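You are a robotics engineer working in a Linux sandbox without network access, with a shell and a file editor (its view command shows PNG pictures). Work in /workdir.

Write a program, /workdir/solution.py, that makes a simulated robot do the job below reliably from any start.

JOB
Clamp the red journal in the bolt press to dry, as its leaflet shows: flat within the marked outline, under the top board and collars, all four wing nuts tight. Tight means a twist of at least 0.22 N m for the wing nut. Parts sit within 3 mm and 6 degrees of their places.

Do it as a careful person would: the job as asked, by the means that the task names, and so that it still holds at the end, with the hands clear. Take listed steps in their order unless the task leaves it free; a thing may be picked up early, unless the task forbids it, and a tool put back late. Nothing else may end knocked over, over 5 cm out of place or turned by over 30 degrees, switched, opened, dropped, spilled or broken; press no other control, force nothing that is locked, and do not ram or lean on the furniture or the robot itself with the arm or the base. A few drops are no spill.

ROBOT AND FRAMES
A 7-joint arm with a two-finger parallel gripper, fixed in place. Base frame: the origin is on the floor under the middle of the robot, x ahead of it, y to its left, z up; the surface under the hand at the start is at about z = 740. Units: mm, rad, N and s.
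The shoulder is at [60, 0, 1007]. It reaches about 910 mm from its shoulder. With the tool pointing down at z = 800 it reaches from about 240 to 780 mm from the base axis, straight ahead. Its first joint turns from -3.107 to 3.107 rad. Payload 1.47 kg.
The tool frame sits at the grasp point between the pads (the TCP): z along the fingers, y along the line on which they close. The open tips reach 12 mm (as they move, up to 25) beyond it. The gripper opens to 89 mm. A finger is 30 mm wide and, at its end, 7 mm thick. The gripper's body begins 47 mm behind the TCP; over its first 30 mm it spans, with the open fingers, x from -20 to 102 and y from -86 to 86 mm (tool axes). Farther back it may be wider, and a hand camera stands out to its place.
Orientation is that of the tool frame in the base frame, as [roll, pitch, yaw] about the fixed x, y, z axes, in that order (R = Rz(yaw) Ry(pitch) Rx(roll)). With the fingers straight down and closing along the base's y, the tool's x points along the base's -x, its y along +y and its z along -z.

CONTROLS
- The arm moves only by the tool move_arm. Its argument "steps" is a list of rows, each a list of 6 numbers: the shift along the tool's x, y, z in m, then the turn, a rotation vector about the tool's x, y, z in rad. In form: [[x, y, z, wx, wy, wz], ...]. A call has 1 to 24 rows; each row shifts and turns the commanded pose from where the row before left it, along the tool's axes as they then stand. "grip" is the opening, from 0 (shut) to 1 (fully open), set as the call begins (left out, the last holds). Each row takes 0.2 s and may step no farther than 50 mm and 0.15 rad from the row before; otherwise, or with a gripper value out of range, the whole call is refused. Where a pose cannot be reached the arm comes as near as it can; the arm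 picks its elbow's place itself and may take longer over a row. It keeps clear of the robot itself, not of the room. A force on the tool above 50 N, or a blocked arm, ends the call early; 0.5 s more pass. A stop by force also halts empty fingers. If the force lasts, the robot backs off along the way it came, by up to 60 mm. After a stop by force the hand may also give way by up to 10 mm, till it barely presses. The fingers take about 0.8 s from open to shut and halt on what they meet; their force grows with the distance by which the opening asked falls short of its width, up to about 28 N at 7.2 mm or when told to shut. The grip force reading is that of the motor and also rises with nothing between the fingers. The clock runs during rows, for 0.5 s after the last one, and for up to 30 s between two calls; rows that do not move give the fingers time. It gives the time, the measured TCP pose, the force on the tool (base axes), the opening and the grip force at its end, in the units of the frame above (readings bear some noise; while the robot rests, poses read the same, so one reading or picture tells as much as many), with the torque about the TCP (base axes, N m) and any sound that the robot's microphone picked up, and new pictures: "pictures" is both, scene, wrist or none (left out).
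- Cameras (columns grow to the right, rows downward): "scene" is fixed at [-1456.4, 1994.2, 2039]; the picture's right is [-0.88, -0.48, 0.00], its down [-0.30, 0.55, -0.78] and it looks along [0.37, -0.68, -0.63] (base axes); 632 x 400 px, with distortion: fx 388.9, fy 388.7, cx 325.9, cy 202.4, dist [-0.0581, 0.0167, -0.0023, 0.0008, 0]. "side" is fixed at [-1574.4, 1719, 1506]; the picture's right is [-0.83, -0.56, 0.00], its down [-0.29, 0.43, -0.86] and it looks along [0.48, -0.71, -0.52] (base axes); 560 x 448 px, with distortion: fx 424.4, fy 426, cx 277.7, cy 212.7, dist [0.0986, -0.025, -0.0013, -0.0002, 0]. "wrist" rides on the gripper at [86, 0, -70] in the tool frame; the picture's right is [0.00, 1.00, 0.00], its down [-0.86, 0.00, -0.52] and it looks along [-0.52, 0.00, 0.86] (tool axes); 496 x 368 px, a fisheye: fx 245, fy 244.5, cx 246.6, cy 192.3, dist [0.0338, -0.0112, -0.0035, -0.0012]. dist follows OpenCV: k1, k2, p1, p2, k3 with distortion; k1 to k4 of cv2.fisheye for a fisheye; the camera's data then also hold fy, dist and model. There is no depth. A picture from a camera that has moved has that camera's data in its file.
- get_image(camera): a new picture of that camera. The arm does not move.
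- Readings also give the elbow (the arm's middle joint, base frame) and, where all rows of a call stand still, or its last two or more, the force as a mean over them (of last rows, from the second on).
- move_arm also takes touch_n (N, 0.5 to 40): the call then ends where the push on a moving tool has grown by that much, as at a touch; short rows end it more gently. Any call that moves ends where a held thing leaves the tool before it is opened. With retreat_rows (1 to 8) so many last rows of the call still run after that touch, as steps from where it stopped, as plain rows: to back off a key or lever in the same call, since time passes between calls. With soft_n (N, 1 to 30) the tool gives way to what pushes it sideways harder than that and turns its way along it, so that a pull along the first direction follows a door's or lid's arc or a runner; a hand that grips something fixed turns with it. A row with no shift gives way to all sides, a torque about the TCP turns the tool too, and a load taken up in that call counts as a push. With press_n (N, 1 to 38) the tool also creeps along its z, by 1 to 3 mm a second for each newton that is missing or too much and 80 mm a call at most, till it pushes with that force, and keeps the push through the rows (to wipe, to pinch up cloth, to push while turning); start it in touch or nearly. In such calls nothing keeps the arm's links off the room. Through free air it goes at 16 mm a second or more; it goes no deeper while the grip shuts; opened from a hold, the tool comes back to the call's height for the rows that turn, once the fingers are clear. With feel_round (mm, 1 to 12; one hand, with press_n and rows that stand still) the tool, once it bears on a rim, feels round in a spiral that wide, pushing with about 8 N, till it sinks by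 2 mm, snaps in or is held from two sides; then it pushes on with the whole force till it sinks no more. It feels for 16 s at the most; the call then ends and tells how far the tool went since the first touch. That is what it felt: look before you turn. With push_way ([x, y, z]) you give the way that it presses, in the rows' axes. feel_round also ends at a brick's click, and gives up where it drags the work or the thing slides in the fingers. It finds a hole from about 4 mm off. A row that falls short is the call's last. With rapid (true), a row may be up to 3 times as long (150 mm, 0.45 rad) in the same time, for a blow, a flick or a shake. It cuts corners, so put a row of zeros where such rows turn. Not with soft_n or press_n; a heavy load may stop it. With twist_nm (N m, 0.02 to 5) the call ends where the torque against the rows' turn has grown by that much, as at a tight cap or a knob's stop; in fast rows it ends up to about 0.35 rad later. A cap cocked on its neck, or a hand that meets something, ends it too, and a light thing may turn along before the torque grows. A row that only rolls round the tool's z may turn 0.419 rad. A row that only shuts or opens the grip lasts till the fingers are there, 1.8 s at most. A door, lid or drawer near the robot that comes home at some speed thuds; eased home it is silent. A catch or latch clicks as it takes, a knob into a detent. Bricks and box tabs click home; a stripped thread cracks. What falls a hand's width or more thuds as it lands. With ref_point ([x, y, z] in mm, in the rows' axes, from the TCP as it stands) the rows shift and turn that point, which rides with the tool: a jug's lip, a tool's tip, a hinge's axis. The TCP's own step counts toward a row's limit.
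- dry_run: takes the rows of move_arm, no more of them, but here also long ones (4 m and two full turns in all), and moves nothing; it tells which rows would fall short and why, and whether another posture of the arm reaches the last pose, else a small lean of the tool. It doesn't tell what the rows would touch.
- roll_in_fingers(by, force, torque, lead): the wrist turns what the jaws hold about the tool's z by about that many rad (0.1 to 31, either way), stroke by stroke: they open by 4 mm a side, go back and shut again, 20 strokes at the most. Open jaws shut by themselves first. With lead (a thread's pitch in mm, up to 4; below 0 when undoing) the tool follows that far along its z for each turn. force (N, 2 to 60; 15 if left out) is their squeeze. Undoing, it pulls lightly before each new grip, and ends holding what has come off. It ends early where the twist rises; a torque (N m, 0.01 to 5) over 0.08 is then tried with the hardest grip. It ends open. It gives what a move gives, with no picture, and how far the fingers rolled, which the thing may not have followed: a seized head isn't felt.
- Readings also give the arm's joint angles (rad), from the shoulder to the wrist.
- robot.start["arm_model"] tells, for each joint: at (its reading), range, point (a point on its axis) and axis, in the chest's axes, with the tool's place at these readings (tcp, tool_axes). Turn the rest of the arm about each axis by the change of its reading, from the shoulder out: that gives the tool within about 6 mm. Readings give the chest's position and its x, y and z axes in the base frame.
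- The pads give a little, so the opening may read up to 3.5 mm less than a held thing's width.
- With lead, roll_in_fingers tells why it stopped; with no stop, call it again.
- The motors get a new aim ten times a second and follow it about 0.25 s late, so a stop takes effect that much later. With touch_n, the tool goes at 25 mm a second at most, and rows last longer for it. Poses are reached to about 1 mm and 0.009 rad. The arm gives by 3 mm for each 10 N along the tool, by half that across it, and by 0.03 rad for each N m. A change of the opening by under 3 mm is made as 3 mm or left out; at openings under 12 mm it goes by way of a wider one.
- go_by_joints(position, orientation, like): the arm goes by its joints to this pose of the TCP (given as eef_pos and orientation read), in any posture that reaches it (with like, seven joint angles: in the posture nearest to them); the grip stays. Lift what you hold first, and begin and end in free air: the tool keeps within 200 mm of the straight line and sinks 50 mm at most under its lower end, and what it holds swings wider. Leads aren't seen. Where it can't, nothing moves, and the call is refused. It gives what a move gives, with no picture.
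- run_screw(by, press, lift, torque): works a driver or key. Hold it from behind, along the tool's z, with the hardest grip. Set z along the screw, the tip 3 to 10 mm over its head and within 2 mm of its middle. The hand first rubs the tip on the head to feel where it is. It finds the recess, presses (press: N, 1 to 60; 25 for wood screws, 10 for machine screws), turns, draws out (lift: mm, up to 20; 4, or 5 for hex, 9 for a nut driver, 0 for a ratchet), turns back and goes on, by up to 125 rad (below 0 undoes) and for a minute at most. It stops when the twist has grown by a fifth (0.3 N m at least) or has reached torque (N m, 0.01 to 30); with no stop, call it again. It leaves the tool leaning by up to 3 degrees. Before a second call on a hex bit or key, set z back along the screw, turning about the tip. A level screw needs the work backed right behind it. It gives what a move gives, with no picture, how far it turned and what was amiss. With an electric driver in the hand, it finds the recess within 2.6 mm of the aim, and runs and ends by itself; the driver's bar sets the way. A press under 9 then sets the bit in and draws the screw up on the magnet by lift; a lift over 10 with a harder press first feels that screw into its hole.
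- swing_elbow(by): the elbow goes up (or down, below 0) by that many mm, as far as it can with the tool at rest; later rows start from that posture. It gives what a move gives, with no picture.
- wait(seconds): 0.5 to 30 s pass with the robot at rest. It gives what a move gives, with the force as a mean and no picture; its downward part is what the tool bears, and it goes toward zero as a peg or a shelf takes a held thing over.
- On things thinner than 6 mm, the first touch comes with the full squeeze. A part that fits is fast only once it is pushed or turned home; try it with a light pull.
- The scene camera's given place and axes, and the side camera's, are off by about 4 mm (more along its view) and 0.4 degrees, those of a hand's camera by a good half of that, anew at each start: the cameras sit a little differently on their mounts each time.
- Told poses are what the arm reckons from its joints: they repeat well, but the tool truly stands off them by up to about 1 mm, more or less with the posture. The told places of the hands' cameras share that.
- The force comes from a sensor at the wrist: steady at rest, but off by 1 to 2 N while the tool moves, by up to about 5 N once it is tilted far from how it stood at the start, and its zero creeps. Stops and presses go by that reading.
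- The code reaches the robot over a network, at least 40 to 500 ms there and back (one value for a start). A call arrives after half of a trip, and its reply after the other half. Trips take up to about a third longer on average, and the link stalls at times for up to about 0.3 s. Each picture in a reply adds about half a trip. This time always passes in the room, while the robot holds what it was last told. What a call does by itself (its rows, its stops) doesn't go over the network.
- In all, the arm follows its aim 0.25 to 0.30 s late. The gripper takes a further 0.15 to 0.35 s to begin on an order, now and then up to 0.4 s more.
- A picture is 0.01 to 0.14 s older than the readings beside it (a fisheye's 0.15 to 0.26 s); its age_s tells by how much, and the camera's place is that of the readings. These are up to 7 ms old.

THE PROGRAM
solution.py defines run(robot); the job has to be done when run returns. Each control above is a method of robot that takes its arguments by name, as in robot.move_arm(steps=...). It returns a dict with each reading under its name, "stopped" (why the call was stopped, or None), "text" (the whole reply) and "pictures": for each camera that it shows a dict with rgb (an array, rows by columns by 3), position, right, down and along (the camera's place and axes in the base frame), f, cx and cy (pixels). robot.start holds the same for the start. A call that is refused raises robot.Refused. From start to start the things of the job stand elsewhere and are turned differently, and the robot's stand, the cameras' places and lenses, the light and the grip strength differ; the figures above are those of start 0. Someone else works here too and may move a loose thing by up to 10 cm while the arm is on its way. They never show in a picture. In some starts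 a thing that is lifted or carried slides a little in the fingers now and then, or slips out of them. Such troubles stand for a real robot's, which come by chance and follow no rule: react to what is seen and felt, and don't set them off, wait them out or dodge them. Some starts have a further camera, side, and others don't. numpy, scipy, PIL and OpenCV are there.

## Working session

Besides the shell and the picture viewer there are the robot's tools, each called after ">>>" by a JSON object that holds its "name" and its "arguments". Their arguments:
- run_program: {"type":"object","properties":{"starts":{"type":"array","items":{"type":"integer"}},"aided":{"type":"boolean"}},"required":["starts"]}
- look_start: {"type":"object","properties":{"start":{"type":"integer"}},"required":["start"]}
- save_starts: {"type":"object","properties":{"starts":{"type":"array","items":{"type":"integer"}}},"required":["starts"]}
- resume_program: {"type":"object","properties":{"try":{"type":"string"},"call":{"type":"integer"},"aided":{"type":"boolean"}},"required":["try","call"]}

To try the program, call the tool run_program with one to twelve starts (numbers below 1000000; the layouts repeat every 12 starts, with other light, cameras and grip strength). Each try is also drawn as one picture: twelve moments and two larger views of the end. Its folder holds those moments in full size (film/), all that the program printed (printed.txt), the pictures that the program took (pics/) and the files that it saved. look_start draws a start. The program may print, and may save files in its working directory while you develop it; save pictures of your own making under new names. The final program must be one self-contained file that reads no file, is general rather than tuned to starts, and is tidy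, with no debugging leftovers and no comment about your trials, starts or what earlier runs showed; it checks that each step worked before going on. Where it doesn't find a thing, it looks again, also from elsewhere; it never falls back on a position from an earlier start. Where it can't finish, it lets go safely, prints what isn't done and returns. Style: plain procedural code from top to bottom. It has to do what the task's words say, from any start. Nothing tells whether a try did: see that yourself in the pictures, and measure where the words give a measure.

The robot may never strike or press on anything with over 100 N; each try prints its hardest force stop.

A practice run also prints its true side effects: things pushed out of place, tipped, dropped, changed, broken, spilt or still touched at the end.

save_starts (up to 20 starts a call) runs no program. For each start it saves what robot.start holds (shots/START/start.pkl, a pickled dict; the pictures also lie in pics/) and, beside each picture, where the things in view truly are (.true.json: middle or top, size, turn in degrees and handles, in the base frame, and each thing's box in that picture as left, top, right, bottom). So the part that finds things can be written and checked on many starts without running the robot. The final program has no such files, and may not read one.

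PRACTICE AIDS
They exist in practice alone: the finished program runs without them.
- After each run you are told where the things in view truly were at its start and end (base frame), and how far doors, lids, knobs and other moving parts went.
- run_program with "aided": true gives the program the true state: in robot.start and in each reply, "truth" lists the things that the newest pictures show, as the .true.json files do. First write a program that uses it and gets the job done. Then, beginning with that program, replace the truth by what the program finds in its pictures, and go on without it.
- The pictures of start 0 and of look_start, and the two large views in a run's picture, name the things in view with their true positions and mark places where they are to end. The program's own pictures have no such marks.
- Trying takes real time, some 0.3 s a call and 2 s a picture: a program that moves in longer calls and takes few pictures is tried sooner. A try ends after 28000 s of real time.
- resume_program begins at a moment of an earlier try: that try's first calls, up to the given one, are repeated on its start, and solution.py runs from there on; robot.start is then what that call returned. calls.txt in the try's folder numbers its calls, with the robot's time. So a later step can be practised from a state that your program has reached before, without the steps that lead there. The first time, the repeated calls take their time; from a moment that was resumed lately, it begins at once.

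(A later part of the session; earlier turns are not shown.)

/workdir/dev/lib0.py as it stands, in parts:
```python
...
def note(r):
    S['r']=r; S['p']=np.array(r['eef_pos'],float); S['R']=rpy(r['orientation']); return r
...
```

View /workdir/dev/v.png

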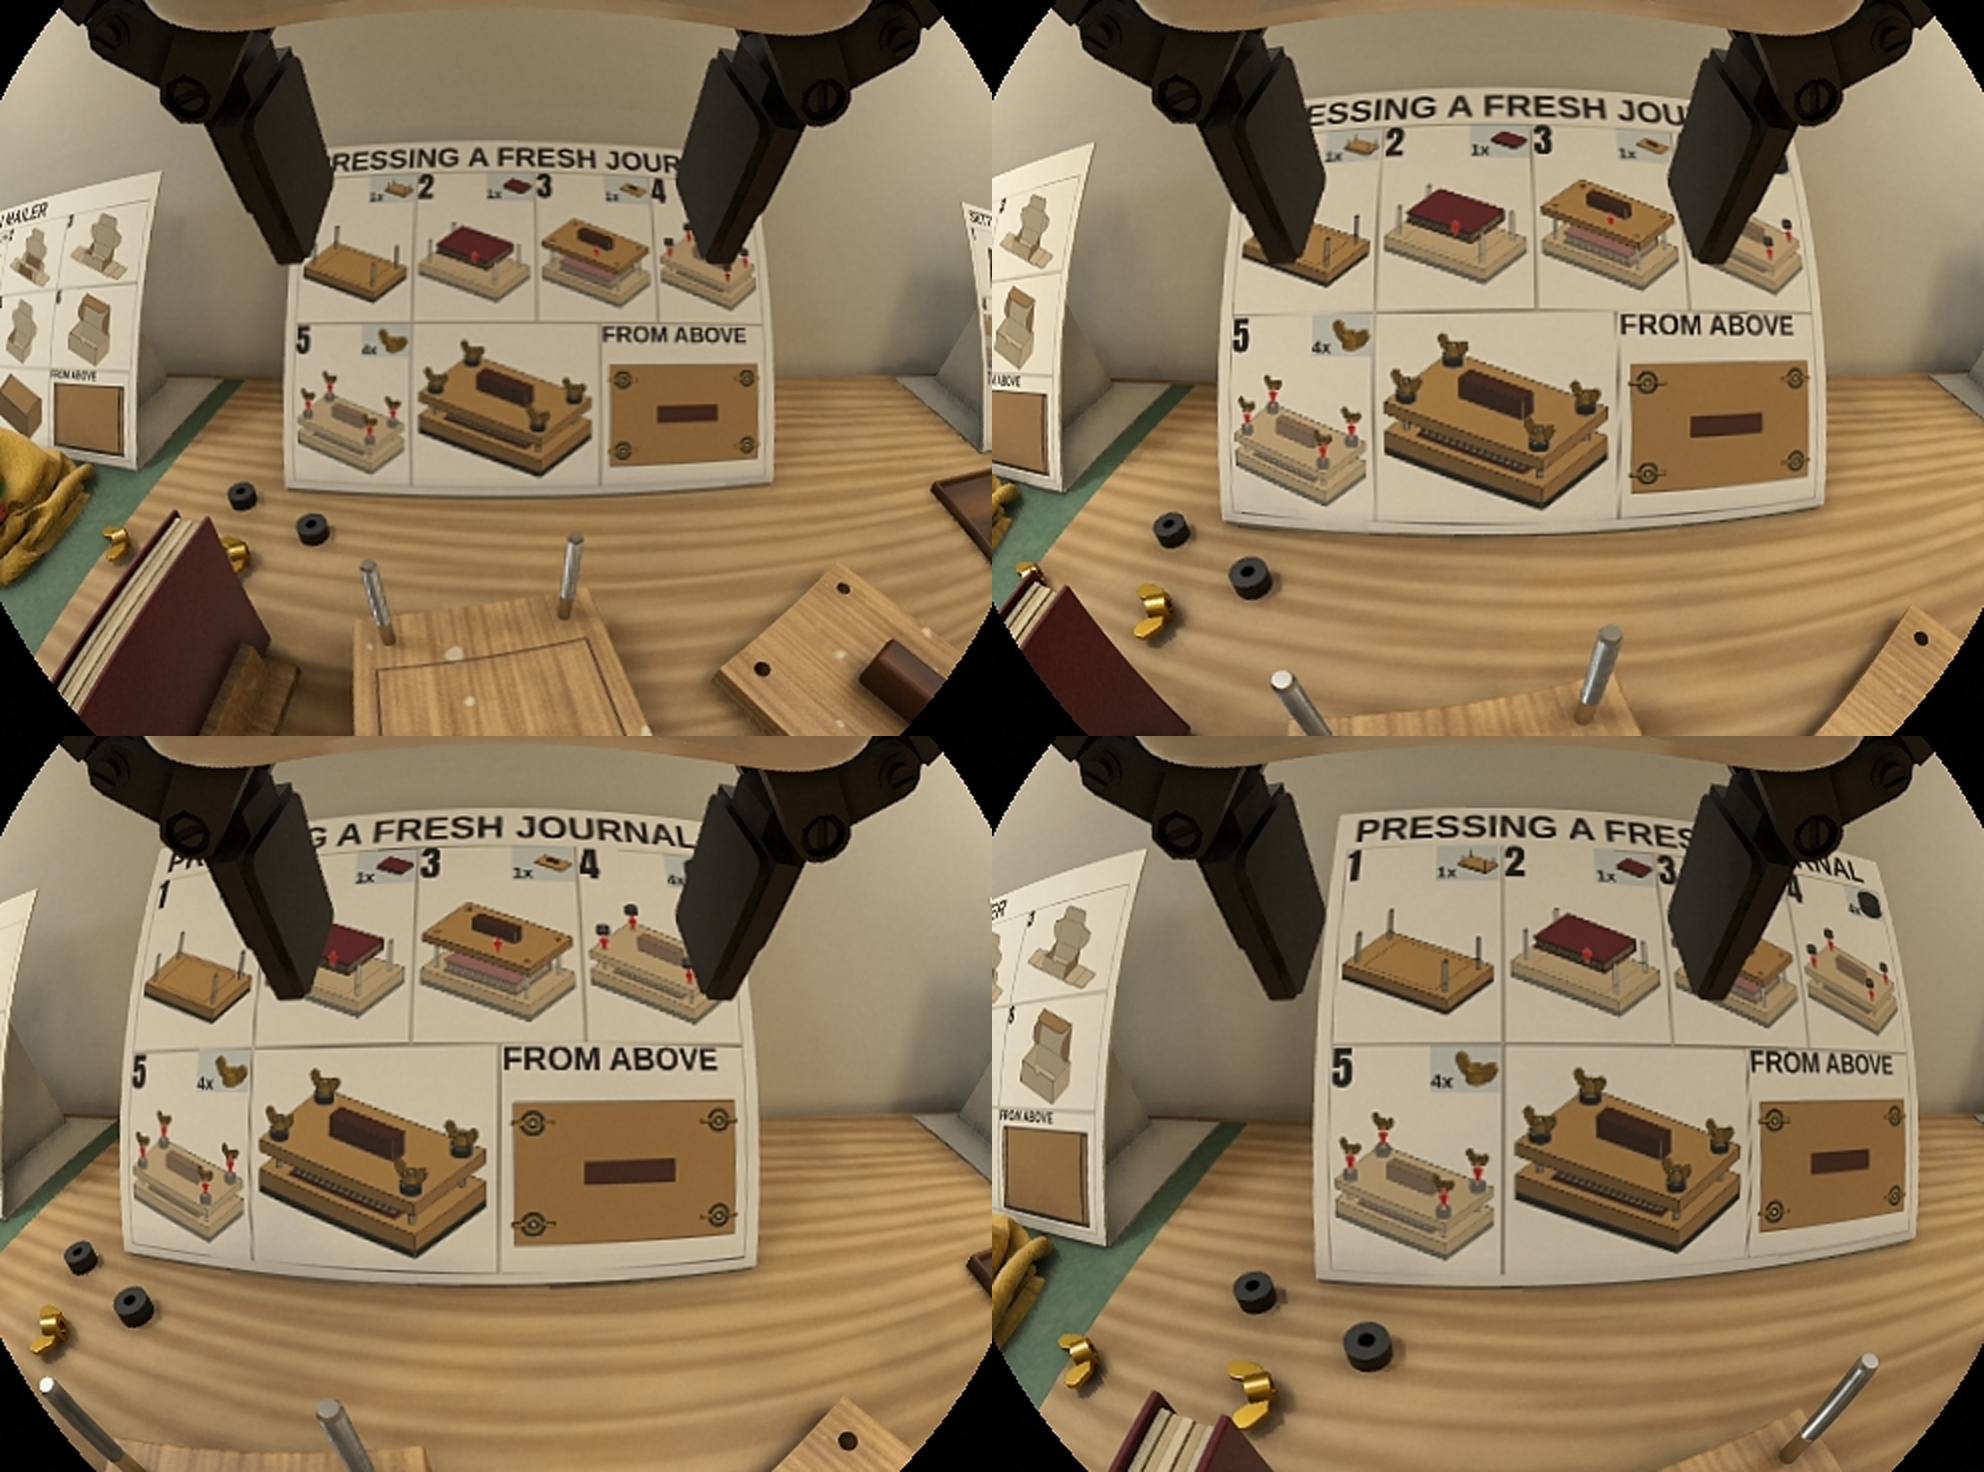

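View /workdir/dev/v2.png

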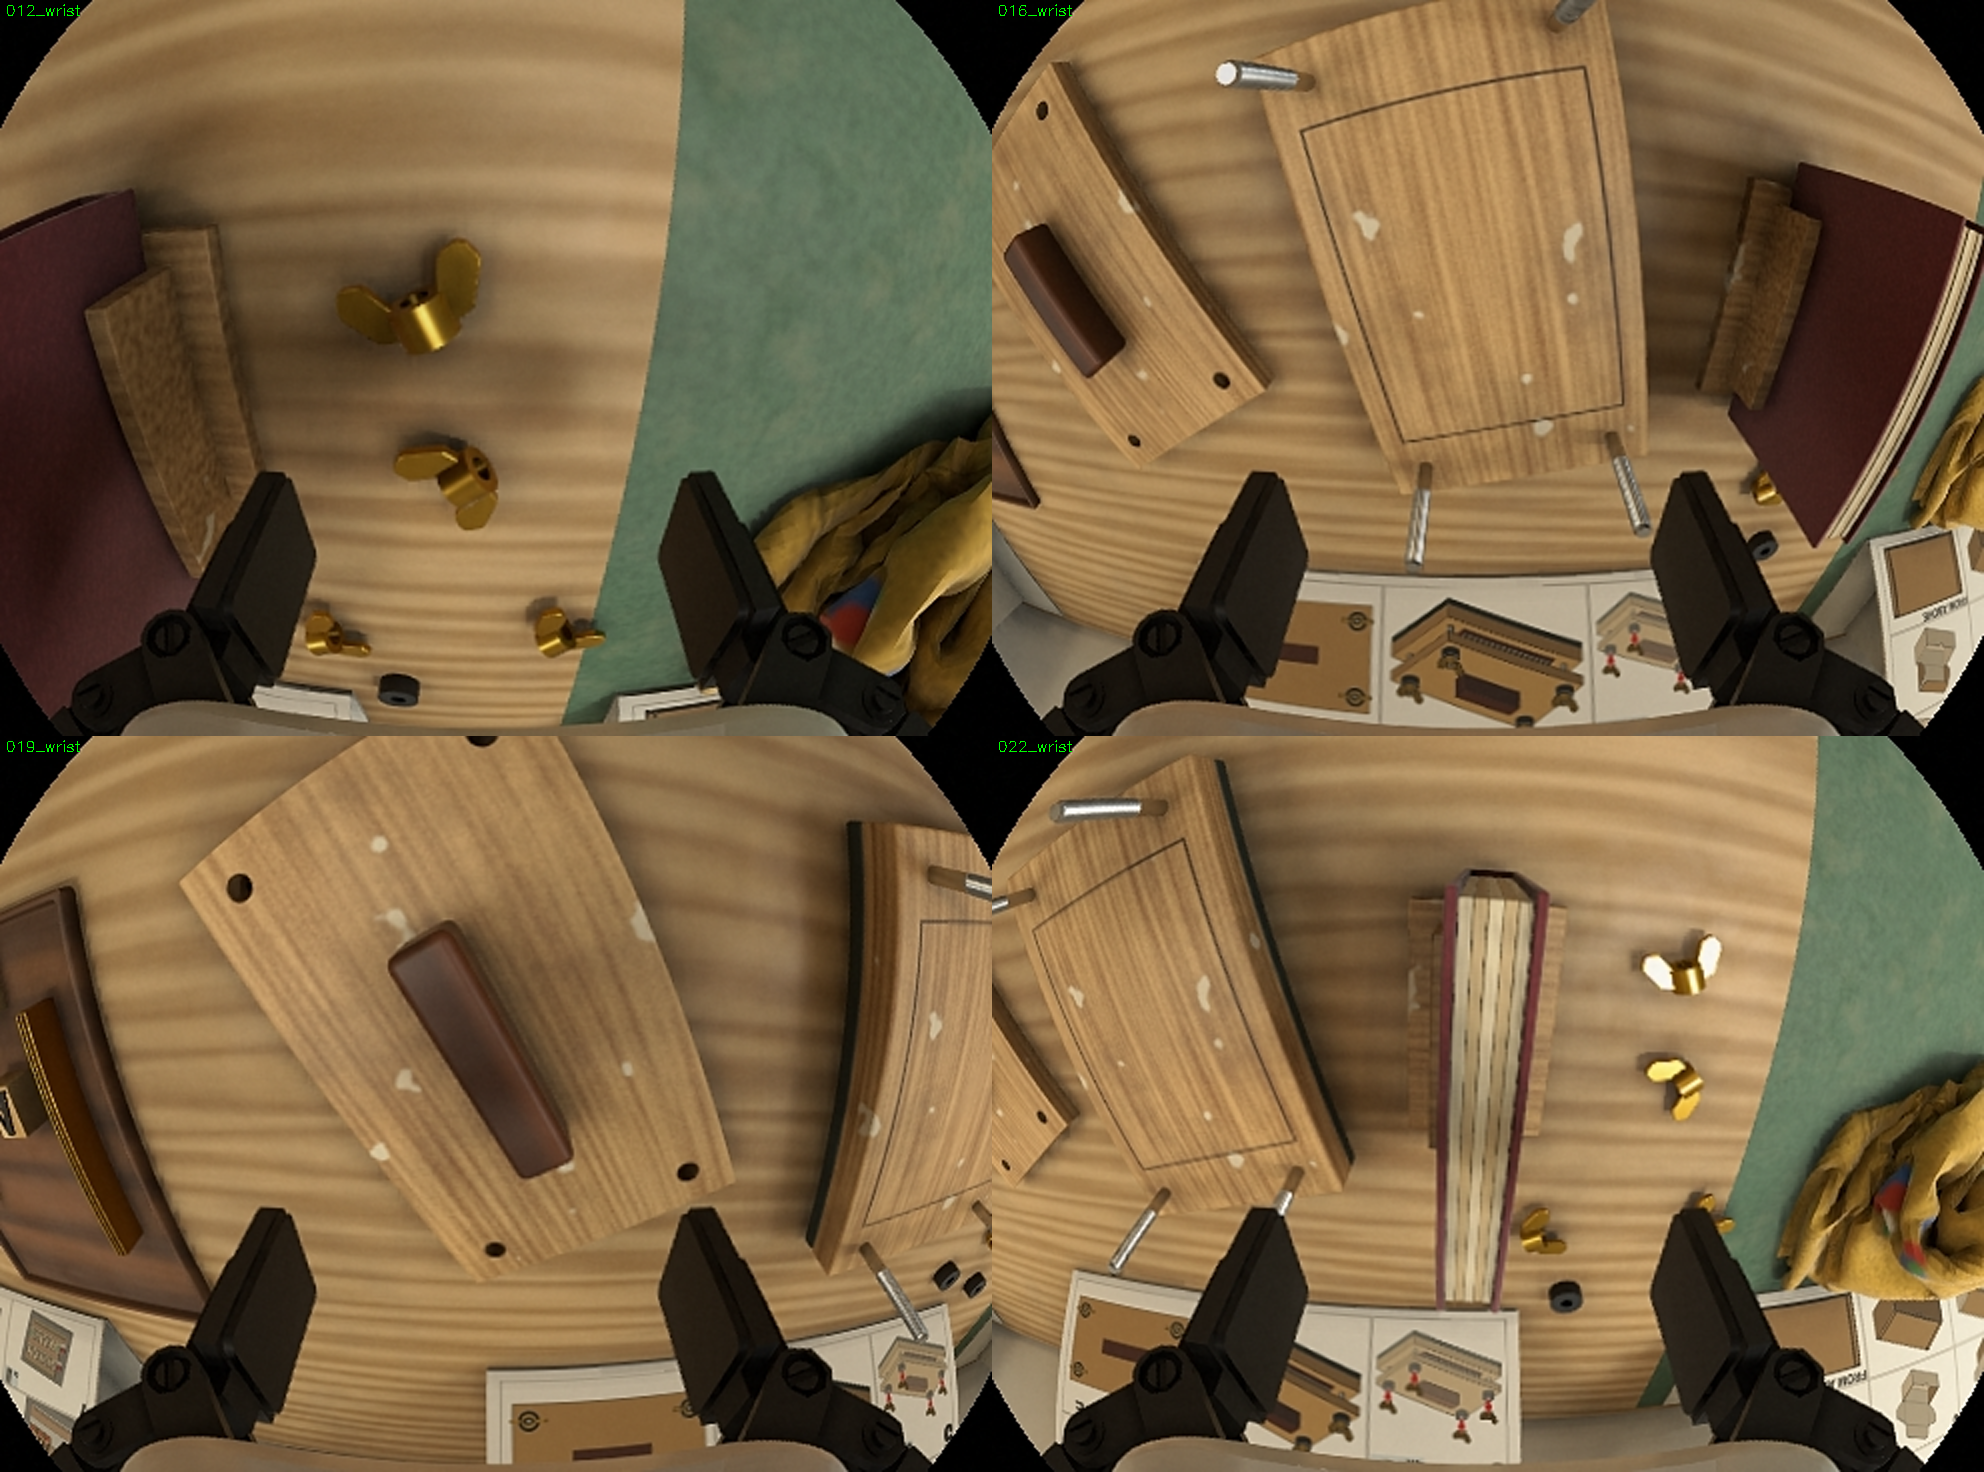

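View /workdir/runs/002_start0/film.png

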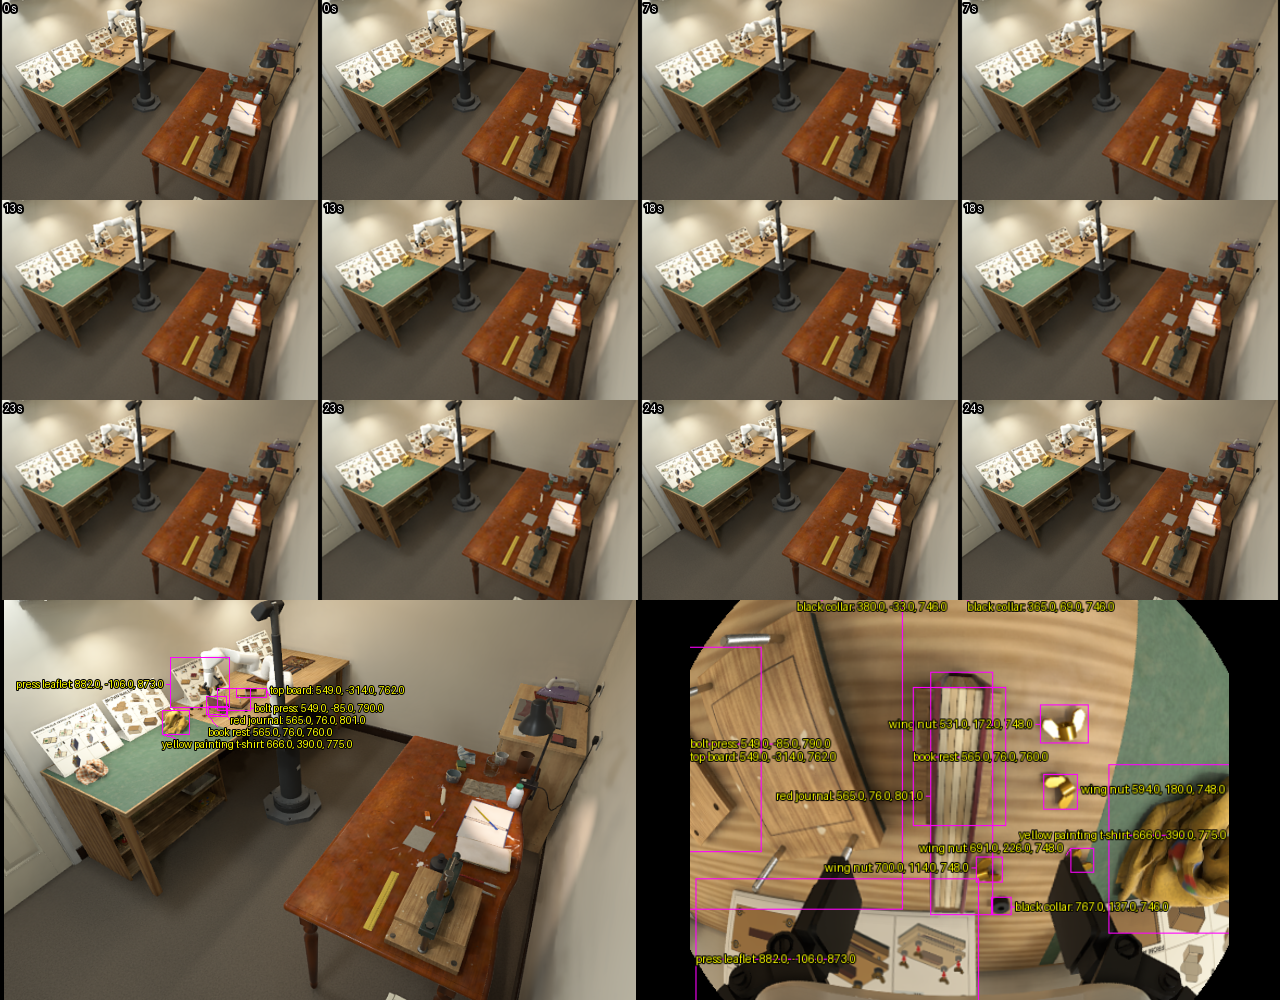

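```bash
cd /workdir; cat dev/lib0.py > solution.py; cat >> solution.py <<'E'
def show(r,tag=''):
    note(r)
    print(tag,r['time_s'],r['eef_pos'],r['orientation'],r['contact_force'],r['torque'],r['gripper_width'],r['gripper_force'],r['joint angles'],r['elbow'],r['stopped'])
    return r
def run(robot):
    note(robot.start)
    t=time.time()
    print([a for a in dir(robot) if not a.startswith('_')])
    Z=[0]*6
    show(robot.move_arm(steps=[Z]),'zero')
    for i in range(3):
        show(robot.move_arm(steps=[[0.04,0,0.02,0,0,0]]*2),'fwd')
        show(robot.move_arm(steps=[Z]),'zero')
        show(robot.move_arm(steps=[[-0.04,0,-0.02,0,0,0]]*2),'back')
        show(robot.move_arm(steps=[Z]*3),'zero')
    for i in range(8):
        show(robot.move_arm(steps=[[0.0002,0,0,0,0,0]]),'x+.2')
    for i in range(8):
        show(robot.move_arm(steps=[[-0.0002,0,0,0,0,0]]),'x-.2')
    for i in range(8):
        show(robot.move_arm(steps=[[0,0.0003,0,0,0,0]]),'y+.3')
    for i in range(6):
        show(robot.move_arm(steps=[[0,0,0,0,0,0.002]]),'rz+.002')
    show(robot.wait(seconds=2),'wait')
    r=robot.dry_run(steps=[[0,0,0,0,0,3.14]]); print(r)
    r=robot.dry_run(steps=[[0,0,0,0,0,-3.14]]); print(r)
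    r=robot.dry_run(steps=[[-0.4,0,0.3,0,0,0]]); print(r)
    r=show(robot.go_by_joints(position=[520,-85,1000],orientation=[3.1416,0,0],like=[0,0,0,1.8,0,1.8,0]),'gbj'); print(r['text'])
    show(robot.move_arm(steps=[Z]),'zero')
    for i in range(4):
        show(robot.move_arm(steps=[[0,0.04,0,0,0,0]]*2),'y')
    for i in range(8):
        show(robot.move_arm(steps=[[0,-0.04,0,0,0,0]]*2),'y')
    print(time.time()-t)
E
```

```text
(no output)
```

>>> {"name": "run_program", "arguments": {"starts": [0]}}

```text
start 0: the program ran to its end; ended at 65 s after 61 calls; force stops 0; side effects: none; picture: runs/003_start0/film.png
truly, at the start (base frame, mm): bolt press middle [549.0, -85.0, 790.0], turned 12.0 degrees; red journal middle [565.0, 76.0, 801.0], turned 176.0 degrees; top board middle [549.0, -314.0, 762.0], turned -152.0 degrees; black collar middle [380.0, -33.0, 746.0], turned -26.0 degrees; black collar middle [738.0, 62.0, 746.0], turned 89.0 degrees; black collar middle [365.0, 69.0, 746.0], turned 100.0 degrees; black collar middle [767.0, 137.0, 746.0], turned 74.0 degrees; wing nut middle [531.0, 172.0, 748.0], turned -68.0 degrees; wing nut middle [594.0, 180.0, 748.0], turned 38.0 degrees; wing nut middle [691.0, 226.0, 748.0], turned -135.0 degrees; book rest middle [565.0, 76.0, 760.0], turned -94.0 degrees
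truly, at the end (base frame, mm): bolt press middle [549.0, -85.0, 790.0], turned 12.0 degrees; red journal middle [565.0, 76.0, 801.0], turned 176.0 degrees; top board middle [549.0, -314.0, 762.0], turned -152.0 degrees; black collar middle [380.0, -33.0, 746.0], turned -26.0 degrees; black collar middle [738.0, 62.0, 746.0], turned 89.0 degrees; black collar middle [365.0, 69.0, 746.0], turned 100.0 degrees; black collar middle [767.0, 137.0, 746.0], turned 74.0 degrees; wing nut middle [531.0, 172.0, 748.0], turned -68.0 degrees; wing nut middle [594.0, 180.0, 748.0], turned 38.0 degrees; wing nut middle [700.0, 114.0, 748.0], turned -154.0 degrees; wing nut middle [691.0, 226.0, 748.0], turned -135.0 degrees; book rest middle [565.0, 76.0, 760.0], turned -94.0 degrees; yellow painting t-shirt middle [666.0, 390.0, 775.0], its own corners (two of the hem, then the upper outer ends) [[746.0, 386.0, 742.0], [671.0, 367.0, 741.0], [649.0, 489.0, 741.0], [727.0, 317.0, 743.0]], the middle of its top edge [574.0, 443.0, 742.0], 17% lying open
rce: 0.0
joint angles: [-0.07, -0.024, -0.112, 1.972, -0.005, 1.194, -0.18]
elbow: [104.0, -9.1, 1301.1]
chest position: [0.1, 0.1, 1007.1]
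chest axes: [[1.0, 0.0, 0.0], [0.0, 1.0, 0.0], [0.0, 0.0, 1.0]]
zero 49.9 [520.2, -85.3, 1000.1] [3.14, 0.002, 0.0] [0.0, -0.2, -0.3] [0.03, 0.0, 0.01] 88.9 0.0 [-0.07, -0.024, -0.112, 1.972, -0.005, 1.194, -0.18] [104.0, -9.1, 1301.1] None
y 51.0 [520.2, -164.5, 1000.5] [3.141, 0.002, 0.002] [0.2, 0.1, 0.0] [-0.01, 0.01, 0.0] 88.9 0.0 [-0.154, 0.045, -0.194, 1.892, 0.009, 1.206, -0.353] [122.1, -20.0, 1297.2] None
y 52.2 [520.2, -244.4, 999.4] [3.141, 0.002, 0.002] [0.0, -0.3, 0.1] [0.04, -0.02, 0.01] 88.9 0.1 [-0.246, 0.159, -0.262, 1.759, 0.044, 1.23, -0.522] [149.9, -36.9, 1288.1] None
y 53.3 [520.5, -325.1, 1000.1] [3.141, 0.0, 0.002] [0.0, -0.4, 0.2] [0.04, 0.0, 0.01] 88.9 0.1 [-0.436, 0.309, -0.213, 1.559, 0.066, 1.283, -0.66] [179.9, -68.1, 1271.0] None
y 54.4 [520.4, -404.6, 1000.6] [3.141, 0.0, 0.002] [0.0, 0.1, -0.1] [-0.01, -0.02, 0.01] 88.9 0.0 [-0.557, 0.508, -0.236, 1.271, 0.117, 1.377, -0.787] [212.2, -109.1, 1238.0] None
y 55.5 [519.3, -324.5, 1000.1] [3.138, 0.002, 0.0] [-0.2, -0.1, -0.1] [0.03, -0.03, 0.01] 88.9 0.0 [-0.431, 0.302, -0.216, 1.567, 0.063, 1.278, -0.656] [179.0, -66.9, 1271.0] None
y 56.6 [519.4, -245.0, 999.5] [3.138, 0.002, 0.0] [0.0, 0.0, -0.3] [0.01, 0.02, 0.01] 88.9 0.1 [-0.33, 0.152, -0.171, 1.765, 0.024, 1.227, -0.506] [147.9, -38.9, 1288.9] None
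y 58.5 [519.9, -165.2, 1000.0] [3.14, 0.002, 0.0] [0.0, -0.2, -0.2] [0.03, 0.0, 0.01] 88.9 0.1 [-0.239, 0.044, -0.106, 1.894, 0.003, 1.204, -0.347] [122.0, -20.8, 1297.1] None
y 59.9 [520.1, -85.8, 1000.1] [3.138, 0.002, 0.001] [0.0, -0.1, -0.2] [0.01, 0.0, 0.0] 88.9 0.0 [-0.155, -0.024, -0.028, 1.974, -0.003, 1.194, -0.182] [103.8, -8.1, 1301.1] None
y 61.1 [519.7, -5.9, 999.2] [3.138, 0.002, 0.0] [0.2, 0.0, -0.3] [0.0, 0.03, 0.0] 88.9 0.0 [-0.072, -0.051, 0.059, 2.005, 0.0, 1.189, -0.014] [98.0, 0.1, 1302.1] None
y 62.4 [519.8, 75.0, 999.8] [3.138, 0.002, 0.001] [0.2, 0.0, -0.2] [0.0, 0.04, 0.0] 88.9 0.1 [0.012, -0.031, 0.148, 1.981, 0.002, 1.194, 0.159] [103.1, 8.0, 1300.9] None
y 63.6 [520.1, 154.5, 999.6] [3.138, 0.002, 0.0] [0.1, 0.2, -0.2] [-0.03, 0.01, 0.01] 88.9 0.0 [0.098, 0.035, 0.232, 1.906, -0.01, 1.204, 0.332] [120.2, 18.0, 1298.1] None
y 64.7 [520.3, 234.5, 999.5] [3.138, 0.002, 0.0] [0.1, 0.2, -0.1] [-0.03, 0.0, 0.02] 88.9 0.1 [0.192, 0.147, 0.302, 1.777, -0.049, 1.229, 0.508] [148.0, 33.2, 1290.1] None
46.63808846473694
```

>>> {"name": "look_start", "arguments": {"start": 5}}

```text
time_s: 0.0
eef_pos: [457.9, -67.0, 1077.6]
orientation: [-3.138, -0.002, -3.138]
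contact_force: [0.0, 0.0, 0.0]
torque: [0.0, 0.0, 0.0]
gripper_width: 88.9
gripper_force: 0.1
joint angles: [-1.672, -0.771, 1.026, 1.941, 0.639, 1.646, 2.395]
elbow: [123.1, 179.0, 1236.2]
chest position: [-0.1, -0.0, 1007.1]
chest axes: [[1.0, 0.0004, 0.0], [-0.0004, 1.0, 0.0], [0.0, 0.0, 1.0]]
pictures: runs/004_start5/pics/000_scene.png, runs/004_start5/pics/000_wrist.png, runs/004_start5/pics/000_side.png
```

```bash
cd /workdir; head -52 runs/003_start0/printed.txt | cut -c1-600; python3 -c "
import pickle
for s in range(20):
    d=pickle.load(open(f'shots/{s}/start.pkl','rb'))
    p=d['pictures']['wrist']
    print(s,d['joint angles'],d['chest position'],p['f'],p['fy'],p['cx'],p['cy'],p['dist'],p['rgb'].shape,list(d['pictures']))
"
```

```text
['Refused', 'start']
zero 0.9 [502.5, -33.5, 1080.8] [3.141, 0.0, 3.141] [0.0, 0.0, -0.1] [0.0, 0.0, 0.0] 88.9 0.1 [1.527, -0.623, -1.192, 1.808, -0.572, 1.59, -2.742] [102.1, -157.0, 1256.1] None
fwd 2.0 [421.7, -33.2, 1041.1] [-3.14, 0.005, -3.141] [-0.3, -0.2, -0.1] [0.03, -0.02, 0.02] 88.9 0.3 [1.218, -0.827, -0.915, 2.171, -0.627, 1.555, -2.635] [31.8, -196.0, 1228.9] None
zero 2.9 [422.3, -33.6, 1041.2] [-3.139, 0.0, 3.142] [0.1, 0.1, -0.2] [-0.01, 0.02, 0.0] 88.9 0.1 [1.222, -0.822, -0.92, 2.166, -0.623, 1.557, -2.639] [33.0, -195.9, 1229.9] None
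back 4.0 [502.8, -33.6, 1082.2] [3.141, -0.004, -3.141] [0.0, 0.1, 0.0] [-0.01, -0.01, -0.01] 88.9 0.0 [1.518, -0.604, -1.196, 1.803, -0.555, 1.587, -2.756] [100.9, -153.1, 1259.0] None
zero 5.3 [502.7, -33.8, 1081.4] [3.141, 0.0, 3.141] [-0.1, -0.1, -0.1] [0.01, -0.01, 0.0] 88.9 0.0 [1.515, -0.606, -1.192, 1.808, -0.559, 1.581, -2.754] [100.1, -153.9, 1259.0] None
fwd 6.5 [422.0, -33.1, 1041.4] [-3.14, 0.005, 3.142] [0.0, 0.2, -0.1] [0.0, 0.0, 0.0] 88.9 0.0 [1.22, -0.827, -0.916, 2.169, -0.628, 1.555, -2.634] [33.0, -196.9, 1229.0] None
zero 7.3 [422.4, -32.9, 1041.1] [-3.14, 0.0, 3.141] [0.1, 0.0, -0.2] [0.0, 0.01, 0.0] 88.9 0.0 [1.225, -0.824, -0.922, 2.166, -0.625, 1.559, -2.635] [33.9, -195.9, 1228.9] None
back 8.6 [502.7, -33.4, 1081.6] [-3.14, -0.002, 3.141] [-0.2, 0.1, 0.1] [-0.01, -0.03, -0.01] 88.9 0.1 [1.515, -0.602, -1.194, 1.806, -0.555, 1.583, -2.756] [101.0, -153.0, 1259.0] None
zero 9.9 [502.4, -33.7, 1081.4] [3.141, 0.0, 3.141] [-0.2, 0.1, 0.0] [-0.01, -0.02, 0.0] 88.9 0.1 [1.513, -0.604, -1.192, 1.81, -0.557, 1.581, -2.756] [100.1, -153.2, 1258.9] None
fwd 11.0 [422.3, -33.3, 1041.2] [-3.14, 0.005, -3.142] [-0.1, -0.1, -0.2] [0.02, -0.01, 0.01] 88.9 0.1 [1.206, -0.812, -0.913, 2.171, -0.614, 1.546, -2.648] [31.1, -192.9, 1232.1] None
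zero 11.9 [422.3, -33.3, 1041.2] [-3.14, 0.0, 3.141] [0.0, 0.0, -0.3] [0.01, 0.0, 0.0] 88.9 0.1 [1.208, -0.81, -0.915, 2.168, -0.613, 1.548, -2.649] [32.0, -192.9, 1231.9] None
back 13.2 [502.4, -32.9, 1081.6] [-3.14, -0.002, 3.141] [0.0, 0.1, 0.1] [-0.02, -0.01, 0.01] 88.9 0.0 [1.506, -0.592, -1.194, 1.81, -0.546, 1.576, -2.763] [98.9, -150.1, 1261.2] None
zero 14.5 [502.1, -33.1, 1081.4] [-3.141, 0.0, 3.141] [0.0, 0.0, 0.0] [-0.01, 0.0, 0.0] 88.9 0.0 [1.503, -0.593, -1.19, 1.812, -0.546, 1.574, -2.763] [99.2, -151.0, 1260.9] None
x+.2 15.4 [502.1, -33.1, 1081.4] [-3.141, 0.0, 3.141] [-0.1, 0.0, 0.0] [-0.01, -0.01, 0.0] 88.9 0.1 [1.503, -0.593, -1.19, 1.812, -0.546, 1.574, -2.763] [99.2, -151.0, 1260.9] None
x+.2 16.3 [502.1, -33.1, 1081.4] [-3.141, 0.0, 3.141] [0.0, 0.0, 0.1] [0.0, 0.0, 0.01] 88.9 0.0 [1.503, -0.593, -1.19, 1.812, -0.546, 1.574, -2.763] [99.2, -151.0, 1260.9] None
x+.2 17.2 [502.1, -33.1, 1081.4] [-3.141, 0.0, 3.141] [0.0, 0.1, 0.0] [-0.02, -0.01, 0.0] 88.9 0.1 [1.503, -0.593, -1.19, 1.812, -0.546, 1.574, -2.763] [99.2, -151.0, 1260.9] None
x+.2 18.2 [502.1, -33.1, 1081.4] [-3.141, 0.0, 3.141] [-0.1, 0.1, 0.0] [-0.02, -0.01, 0.0] 88.9 0.0 [1.503, -0.593, -1.19, 1.812, -0.546, 1.574, -2.763] [99.2, -151.0, 1260.9] None
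x+.2 19.1 [502.1, -33.1, 1081.4] [-3.141, 0.0, 3.141] [-0.1, 0.1, 0.1] [-0.01, -0.01, 0.0] 88.9 0.0 [1.503, -0.593, -1.19, 1.812, -0.546, 1.574, -2.763] [99.2, -151.0, 1260.9] None
x+.2 20.1 [501.2, -33.8, 1081.2] [-3.141, 0.0, 3.141] [-0.1, -0.2, -0.1] [0.03, -0.02, 0.01] 88.9 0.0 [1.499, -0.595, -1.187, 1.815, -0.548, 1.576, -2.761] [98.1, -150.9, 1260.9] None
x+.2 21.0 [501.2, -33.8, 1081.2] [-3.141, 0.0, 3.141] [-0.1, -0.2, 0.0] [0.03, -0.02, 0.01] 88.9 0.0 [1.499, -0.595, -1.187, 1.815, -0.548, 1.576, -2.761] [98.1, -150.9, 1260.9] None
x+.2 21.9 [501.2, -33.8, 1081.2] [-3.141, 0.0, 3.141] [0.0, -0.3, 0.0] [0.04, -0.01, 0.01] 88.9 0.1 [1.499, -0.595, -1.187, 1.815, -0.548, 1.576, -2.761] [98.1, -150.9, 1260.9] None
x-.2 22.8 [501.2, -33.8, 1081.2] [-3.141, 0.0, 3.141] [-0.1, -0.2, -0.1] [0.03, -0.01, 0.0] 88.9 0.1 [1.499, -0.595, -1.187, 1.815, -0.548, 1.576, -2.761] [98.1, -150.9, 1260.9] None
x-.2 23.7 [501.2, -33.8, 1081.2] [-3.141, 0.0, 3.141] [-0.1, -0.2, -0.1] [0.03, 0.0, 0.0] 88.9 0.0 [1.499, -0.595, -1.187, 1.815, -0.548, 1.576, -2.761] [98.1, -150.9, 1260.9] None
x-.2 24.6 [501.2, -33.8, 1081.2] [-3.141, 0.0, 3.141] [-0.1, -0.2, -0.1] [0.03, -0.01, 0.0] 88.9 0.0 [1.499, -0.595, -1.187, 1.815, -0.548, 1.576, -2.761] [98.1, -150.9, 1260.9] None
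x-.2 25.5 [501.2, -33.8, 1081.2] [-3.141, 0.0, 3.141] [-0.1, -0.2, 0.0] [0.03, -0.01, 0.0] 88.9 0.0 [1.499, -0.595, -1.187, 1.815, -0.548, 1.576, -2.761] [98.1, -150.9, 1260.9] None
x-.2 26.4 [502.3, -33.2, 1081.2] [-3.141, 0.0, 3.141] [0.1, -0.2, -0.1] [0.03, 0.01, 0.0] 88.9 0.1 [1.504, -0.593, -1.19, 1.812, -0.546, 1.574, -2.763] [99.1, -151.0, 1261.0] None
x-.2 27.3 [502.3, -33.3, 1081.2] [-3.141, 0.0, 3.141] [0.1, -0.1, -0.1] [0.02, 0.02, 0.0] 88.9 0.0 [1.503, -0.593, -1.19, 1.812, -0.546, 1.574, -2.763] [99.1, -151.0, 1261.0] None
x-.2 28.2 [502.3, -33.3, 1081.2] [-3.141, 0.0, 3.141] [0.1, -0.3, -0.1] [0.04, 0.02, 0.01] 88.9 0.0 [1.503, -0.593, -1.19, 1.812, -0.546, 1.574, -2.763] [99.1, -151.0, 1261.0] None
x-.2 29.2 [502.3, -33.3, 1081.2] [-3.141, 0.0, 3.141] [-0.1, -0.3, -0.2] [0.04, -0.01, 0.0] 88.9 0.0 [1.503, -0.593, -1.19, 1.812, -0.546, 1.574, -2.763] [99.1, -151.0, 1261.0] None
y+.3 30.1 [502.3, -33.3, 1081.2] [-3.141, 0.0, 3.141] [0.1, -0.1, -0.1] [0.02, 0.02, 0.0] 88.9 0.1 [1.503, -0.593, -1.19, 1.812, -0.546, 1.574, -2.763] [99.1, -151.0, 1261.0] None
y+.3 31.1 [502.3, -33.3, 1081.2] [-3.141, 0.0, 3.141] [0.0, -0.2, -0.2] [0.03, 0.01, 0.0] 88.9 0.0 [1.503, -0.593, -1.19, 1.812, -0.546, 1.574, -2.763] [99.1, -151.0, 1261.0] None
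y+.3 31.9 [503.1, -32.5, 1081.4] [-3.141, 0.0, 3.141] [0.0, -0.4, -0.2] [0.05, -0.01, 0.01] 88.9 0.1 [1.508, -0.592, -1.196, 1.81, -0.546, 1.574, -2.763] [100.1, -150.0, 1260.9] None
y+.3 32.9 [503.0, -32.6, 1081.4] [-3.141, 0.0, 3.141] [0.1, -0.4, -0.3] [0.06, 0.01, 0.0] 88.9 0.1 [1.508, -0.592, -1.196, 1.81, -0.546, 1.574, -2.763] [99.0, -149.8, 1261.1] None
y+.3 33.8 [502.5, -31.8, 1081.4] [-3.141, 0.0, 3.141] [0.0, -0.2, -0.3] [0.03, 0.0, 0.0] 88.9 0.0 [1.506, -0.592, -1.192, 1.812, -0.545, 1.574, -2.761] [99.0, -149.8, 1261.1] None
y+.3 34.7 [502.6, -31.8, 1081.5] [-3.141, 0.0, 3.141] [0.1, -0.2, -0.3] [0.03, 0.01, 0.0] 88.9 0.1 [1.506, -0.592, -1.192, 1.812, -0.545, 1.574, -2.761] [99.0, -149.8, 1261.1] None
y+.3 35.6 [502.6, -31.8, 1081.5] [-3.141, 0.0, 3.141] [0.0, -0.3, -0.3] [0.04, -0.01, 0.01] 88.9 0.1 [1.506, -0.592, -1.192, 1.812, -0.545, 1.574, -2.761] [99.0, -149.8, 1261.1] None
y+.3 36.5 [502.6, -31.8, 1081.5] [-3.141, 0.0, 3.141] [0.0, -0.2, -0.2] [0.04, 0.01, 0.01] 88.9 0.0 [1.506, -0.592, -1.192, 1.812, -0.545, 1.574, -2.761] [99.0, -149.8, 1261.1] None
rz+.002 37.5 [502.6, -31.8, 1081.5] [-3.141, 0.0, 3.141] [-0.1, -0.1, -0.3] [0.02, -0.01, 0.01] 88.9 0.2 [1.506, -0.592, -1.192, 1.812, -0.545, 1.574, -2.761] [99.0, -149.8, 1261.1] None
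rz+.002 38.5 [502.6, -31.8, 1081.5] [-3.141, 0.0, 3.141] [0.0, -0.2, -0.3] [0.03, 0.0, 0.0] 88.9 0.1 [1.506, -0.592, -1.192, 1.812, -0.545, 1.574, -2.761] [99.0, -149.8, 1261.1] None
rz+.002 39.4 [502.0, -30.9, 1081.3] [3.142, 0.0, 3.133] [-0.2, -0.1, -0.1] [0.01, -0.03, 0.0] 88.9 0.0 [1.503, -0.59, -1.189, 1.813, -0.543, 1.573, -2.751] [99.0, -149.8, 1261.1] None
rz+.002 40.3 [502.0, -30.8, 1081.3] [3.142, 0.0, 3.133] [-0.2, -0.1, -0.2] [0.01, -0.02, 0.01] 88.9 0.1 [1.504, -0.59, -1.189, 1.813, -0.543, 1.573, -2.751] [99.0, -149.8, 1261.1] None
rz+.002 41.2 [502.0, -30.8, 1081.3] [3.142, 0.0, 3.133] [-0.2, -0.1, -0.1] [0.0, -0.02, 0.0] 88.9 0.0 [1.504, -0.59, -1.189, 1.813, -0.543, 1.573, -2.751] [99.0, -149.8, 1261.1] None
rz+.002 42.1 [502.0, -30.8, 1081.3] [3.142, 0.0, 3.133] [-0.2, -0.2, -0.1] [0.03, -0.04, 0.0] 88.9 0.1 [1.504, -0.59, -1.189, 1.813, -0.543, 1.573, -2.751] [99.0, -149.8, 1261.1] None
wait 44.8 [502.0, -30.8, 1081.3] [3.142, 0.0, 3.133] [-0.1, -0.1, -0.1] [0.01, -0.01, 0.0] 88.9 0.0 [1.504, -0.59, -1.189, 1.813, -0.543, 1.573, -2.751] [99.0, -149.8, 1261.1] None
{'stopped': None, 'text': 'every row is in reach', 'every row is in reach': '', 'pictures': {}}
{'stopped': None, 'text': 'would fall short: row 1 (row 1: joint 7 at its end (1 is at the shoulder); short by 0.0 mm and 2.269 rad; another posture of the arm reaches the last pose)', 'would fall short': 'row 1 (row 1: joint 7 at its end (1 is at the shoulder); short by 0.0 mm and 2.269 rad; another posture of the arm reaches the last pose)', 'pictures': {}}
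{'stopped': None, 'text': 'would fall short: row 1 (row 1: joint 7 at its end (1 is at the shoulder); short by 162.0 mm and 0.0 rad; no clear posture reaches the last pose from here)', 'would fall short': 'row 1 (row 1: joint 7 at its end (1 is at the shoulder); short by 162.0 mm and 0.0 rad; no clear posture reaches the last pose from here)', 'pictures': {}}
gbj 49.0 [520.2, -85.4, 1000.0] [3.14, 0.002, 0.0] [0.0, -0.1, -0.4] [0.02, 0.0, 0.0] 88.9 0.0 [-0.07, -0.024, -0.112, 1.972, -0.005, 1.194, -0.18] [104.0, -9.1, 1301.1] None
time_s: 49.0
eef_pos: [520.2, -85.4, 1000.0]
orientation: [3.14, 0.002, 0.0]
0 [1.527, -0.623, -1.192, 1.808, -0.572, 1.59, -2.742] [0.1, 0.1, 1007.1] 245.0 244.5 246.6 192.3 [ 0.0338 -0.0112 -0.0035 -0.0012] (368, 496, 3) ['scene', 'wrist', 'side']
1 [-0.785, -0.209, 0.014, 2.196, 0.003, 1.157, 2.368] [0.0, 0.0, 1006.9] 245.0 244.5 246.6 192.3 [ 0.0338 -0.0112 -0.0035 -0.0012] (368, 496, 3) ['scene', 'wrist', 'side']
2 [1.511, -0.759, -0.986, 2.211, -0.618, 1.44, -2.37] [0.1, 0.1, 1007.0] 245.0 244.5 246.6 192.3 [ 0.0338 -0.0112 -0.0035 -0.0012] (368, 496, 3) ['scene', 'wrist', 'side']
3 [-1.778, -0.878, 1.133, 2.143, 0.773, 1.499, 2.229] [-0.0, 0.1, 1007.1] 245.0 244.5 246.6 192.3 [ 0.0338 -0.0112 -0.0035 -0.0012] (368, 496, 3) ['scene', 'wrist', 'side']
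4 [-0.873, -0.157, -0.014, 1.845, -0.002, 1.454, 2.253] [0.0, 0.1, 1007.0] 245.0 244.5 246.6 192.3 [ 0.0338 -0.0112 -0.0035 -0.0012] (368, 496, 3) ['scene', 'wrist', 'side']
5 [-1.672, -0.771, 1.026, 1.941, 0.639, 1.646, 2.395] [-0.1, -0.0, 1007.1] 245.0 244.5 246.6 192.3 [ 0.0338 -0.0112 -0.0035 -0.0012] (368, 496, 3) ['scene', 'wrist', 'side']
6 [1.216, -0.358, -0.682, 2.161, -0.234, 1.272, -2.506] [-0.1, -0.1, 1007.1] 245.0 244.5 246.6 192.3 [ 0.0338 -0.0112 -0.0035 -0.0012] (368, 496, 3) ['scene', 'wrist', 'side']
7 [1.33, -0.857, -0.942, 2.154, -0.658, 1.581, -2.555] [-0.0, -0.2, 1007.1] 245.0 244.5 246.6 192.3 [ 0.0338 -0.0112 -0.0035 -0.0012] (368, 496, 3) ['scene', 'wrist', 'side']
8 [1.494, -0.639, -1.089, 1.894, -0.557, 1.578, -2.646] [-0.0, -0.1, 1007.1] 245.0 244.5 246.6 192.3 [ 0.0338 -0.0112 -0.0035 -0.0012] (368, 496, 3) ['scene', 'wrist', 'side']
9 [1.162, -0.522, -0.696, 2.246, -0.34, 1.326, -2.525] [-0.1, -0.1, 1006.8] 245.0 244.5 246.6 192.3 [ 0.0338 -0.0112 -0.0035 -0.0012] (368, 496, 3) ['scene', 'wrist', 'side']
10 [1.189, -0.291, -0.583, 2.0, -0.161, 1.389, -2.487] [0.0, 0.0, 1007.1] 245.0 244.5 246.6 192.3 [ 0.0338 -0.0112 -0.0035 -0.0012] (368, 496, 3) ['scene', 'wrist', 'side']
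11 [1.105, -0.59, -0.494, 2.143, -0.267, 1.532, -2.447] [-0.2, -0.0, 1007.0] 245.0 244.5 246.6 192.3 [ 0.0338 -0.0112 -0.0035 -0.0012] (368, 496, 3) ['scene', 'wrist', 'side']
12 [1.086, -0.693, -0.503, 2.351, -0.318, 1.428, -2.41] [-0.1, 0.2, 1007.0] 245.0 244.5 246.6 192.3 [ 0.0338 -0.0112 -0.0035 -0.0012] (368, 496, 3) ['scene', 'wrist', 'side']
13 [-1.597, -0.86, 0.782, 2.101, 0.569, 1.707, 2.206] [0.0, -0.1, 1007.1] 245.0 244.5 246.6 192.3 [ 0.0338 -0.0112 -0.0035 -0.0012] (368, 496, 3) ['scene', 'wrist', 'side']
14 [0.761, -0.223, -0.106, 1.979, -0.024, 1.384, -2.48] [0.2, 0.1, 1007.1] 245.0 244.5 246.6 192.3 [ 0.0338 -0.0112 -0.0035 -0.0012] (368, 496, 3) ['scene', 'wrist', 'side']
15 [1.449, -0.724, -0.976, 2.042, -0.581, 1.564, -2.524] [0.1, -0.1, 1006.9] 245.0 244.5 246.6 192.3 [ 0.0338 -0.0112 -0.0035 -0.0012] (368, 496, 3) ['scene', 'wrist', 'side']
16 [0.944, -0.703, -0.677, 2.231, -0.417, 1.501, -2.717] [-0.1, -0.0, 1007.1] 245.0 244.5 246.6 192.3 [ 0.0338 -0.0112 -0.0035 -0.0012] (368, 496, 3) ['scene', 'wrist', 'side']
17 [0.997, -0.532, -0.401, 2.129, -0.199, 1.506, -2.482] [-0.0, -0.0, 1006.9] 245.0 244.5 246.6 192.3 [ 0.0338 -0.0112 -0.0035 -0.0012] (368, 496, 3) ['scene', 'wrist', 'side']
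18 [0.656, 0.035, 0.051, 1.885, -0.002, 1.223, -2.435] [-0.1, -0.1, 1006.9] 245.0 244.5 246.6 192.3 [ 0.0338 -0.0112 -0.0035 -0.0012] (368, 496, 3) ['scene', 'wrist', 'side']
19 [1.552, -0.801, -1.107, 2.135, -0.7, 1.471, -2.452] [-0.1, 0.0, 1007.0] 245.0 244.5 246.6 192.3 [ 0.0338 -0.0112 -0.0035 -0.0012] (368, 496, 3) ['scene', 'wrist', 'side']
```

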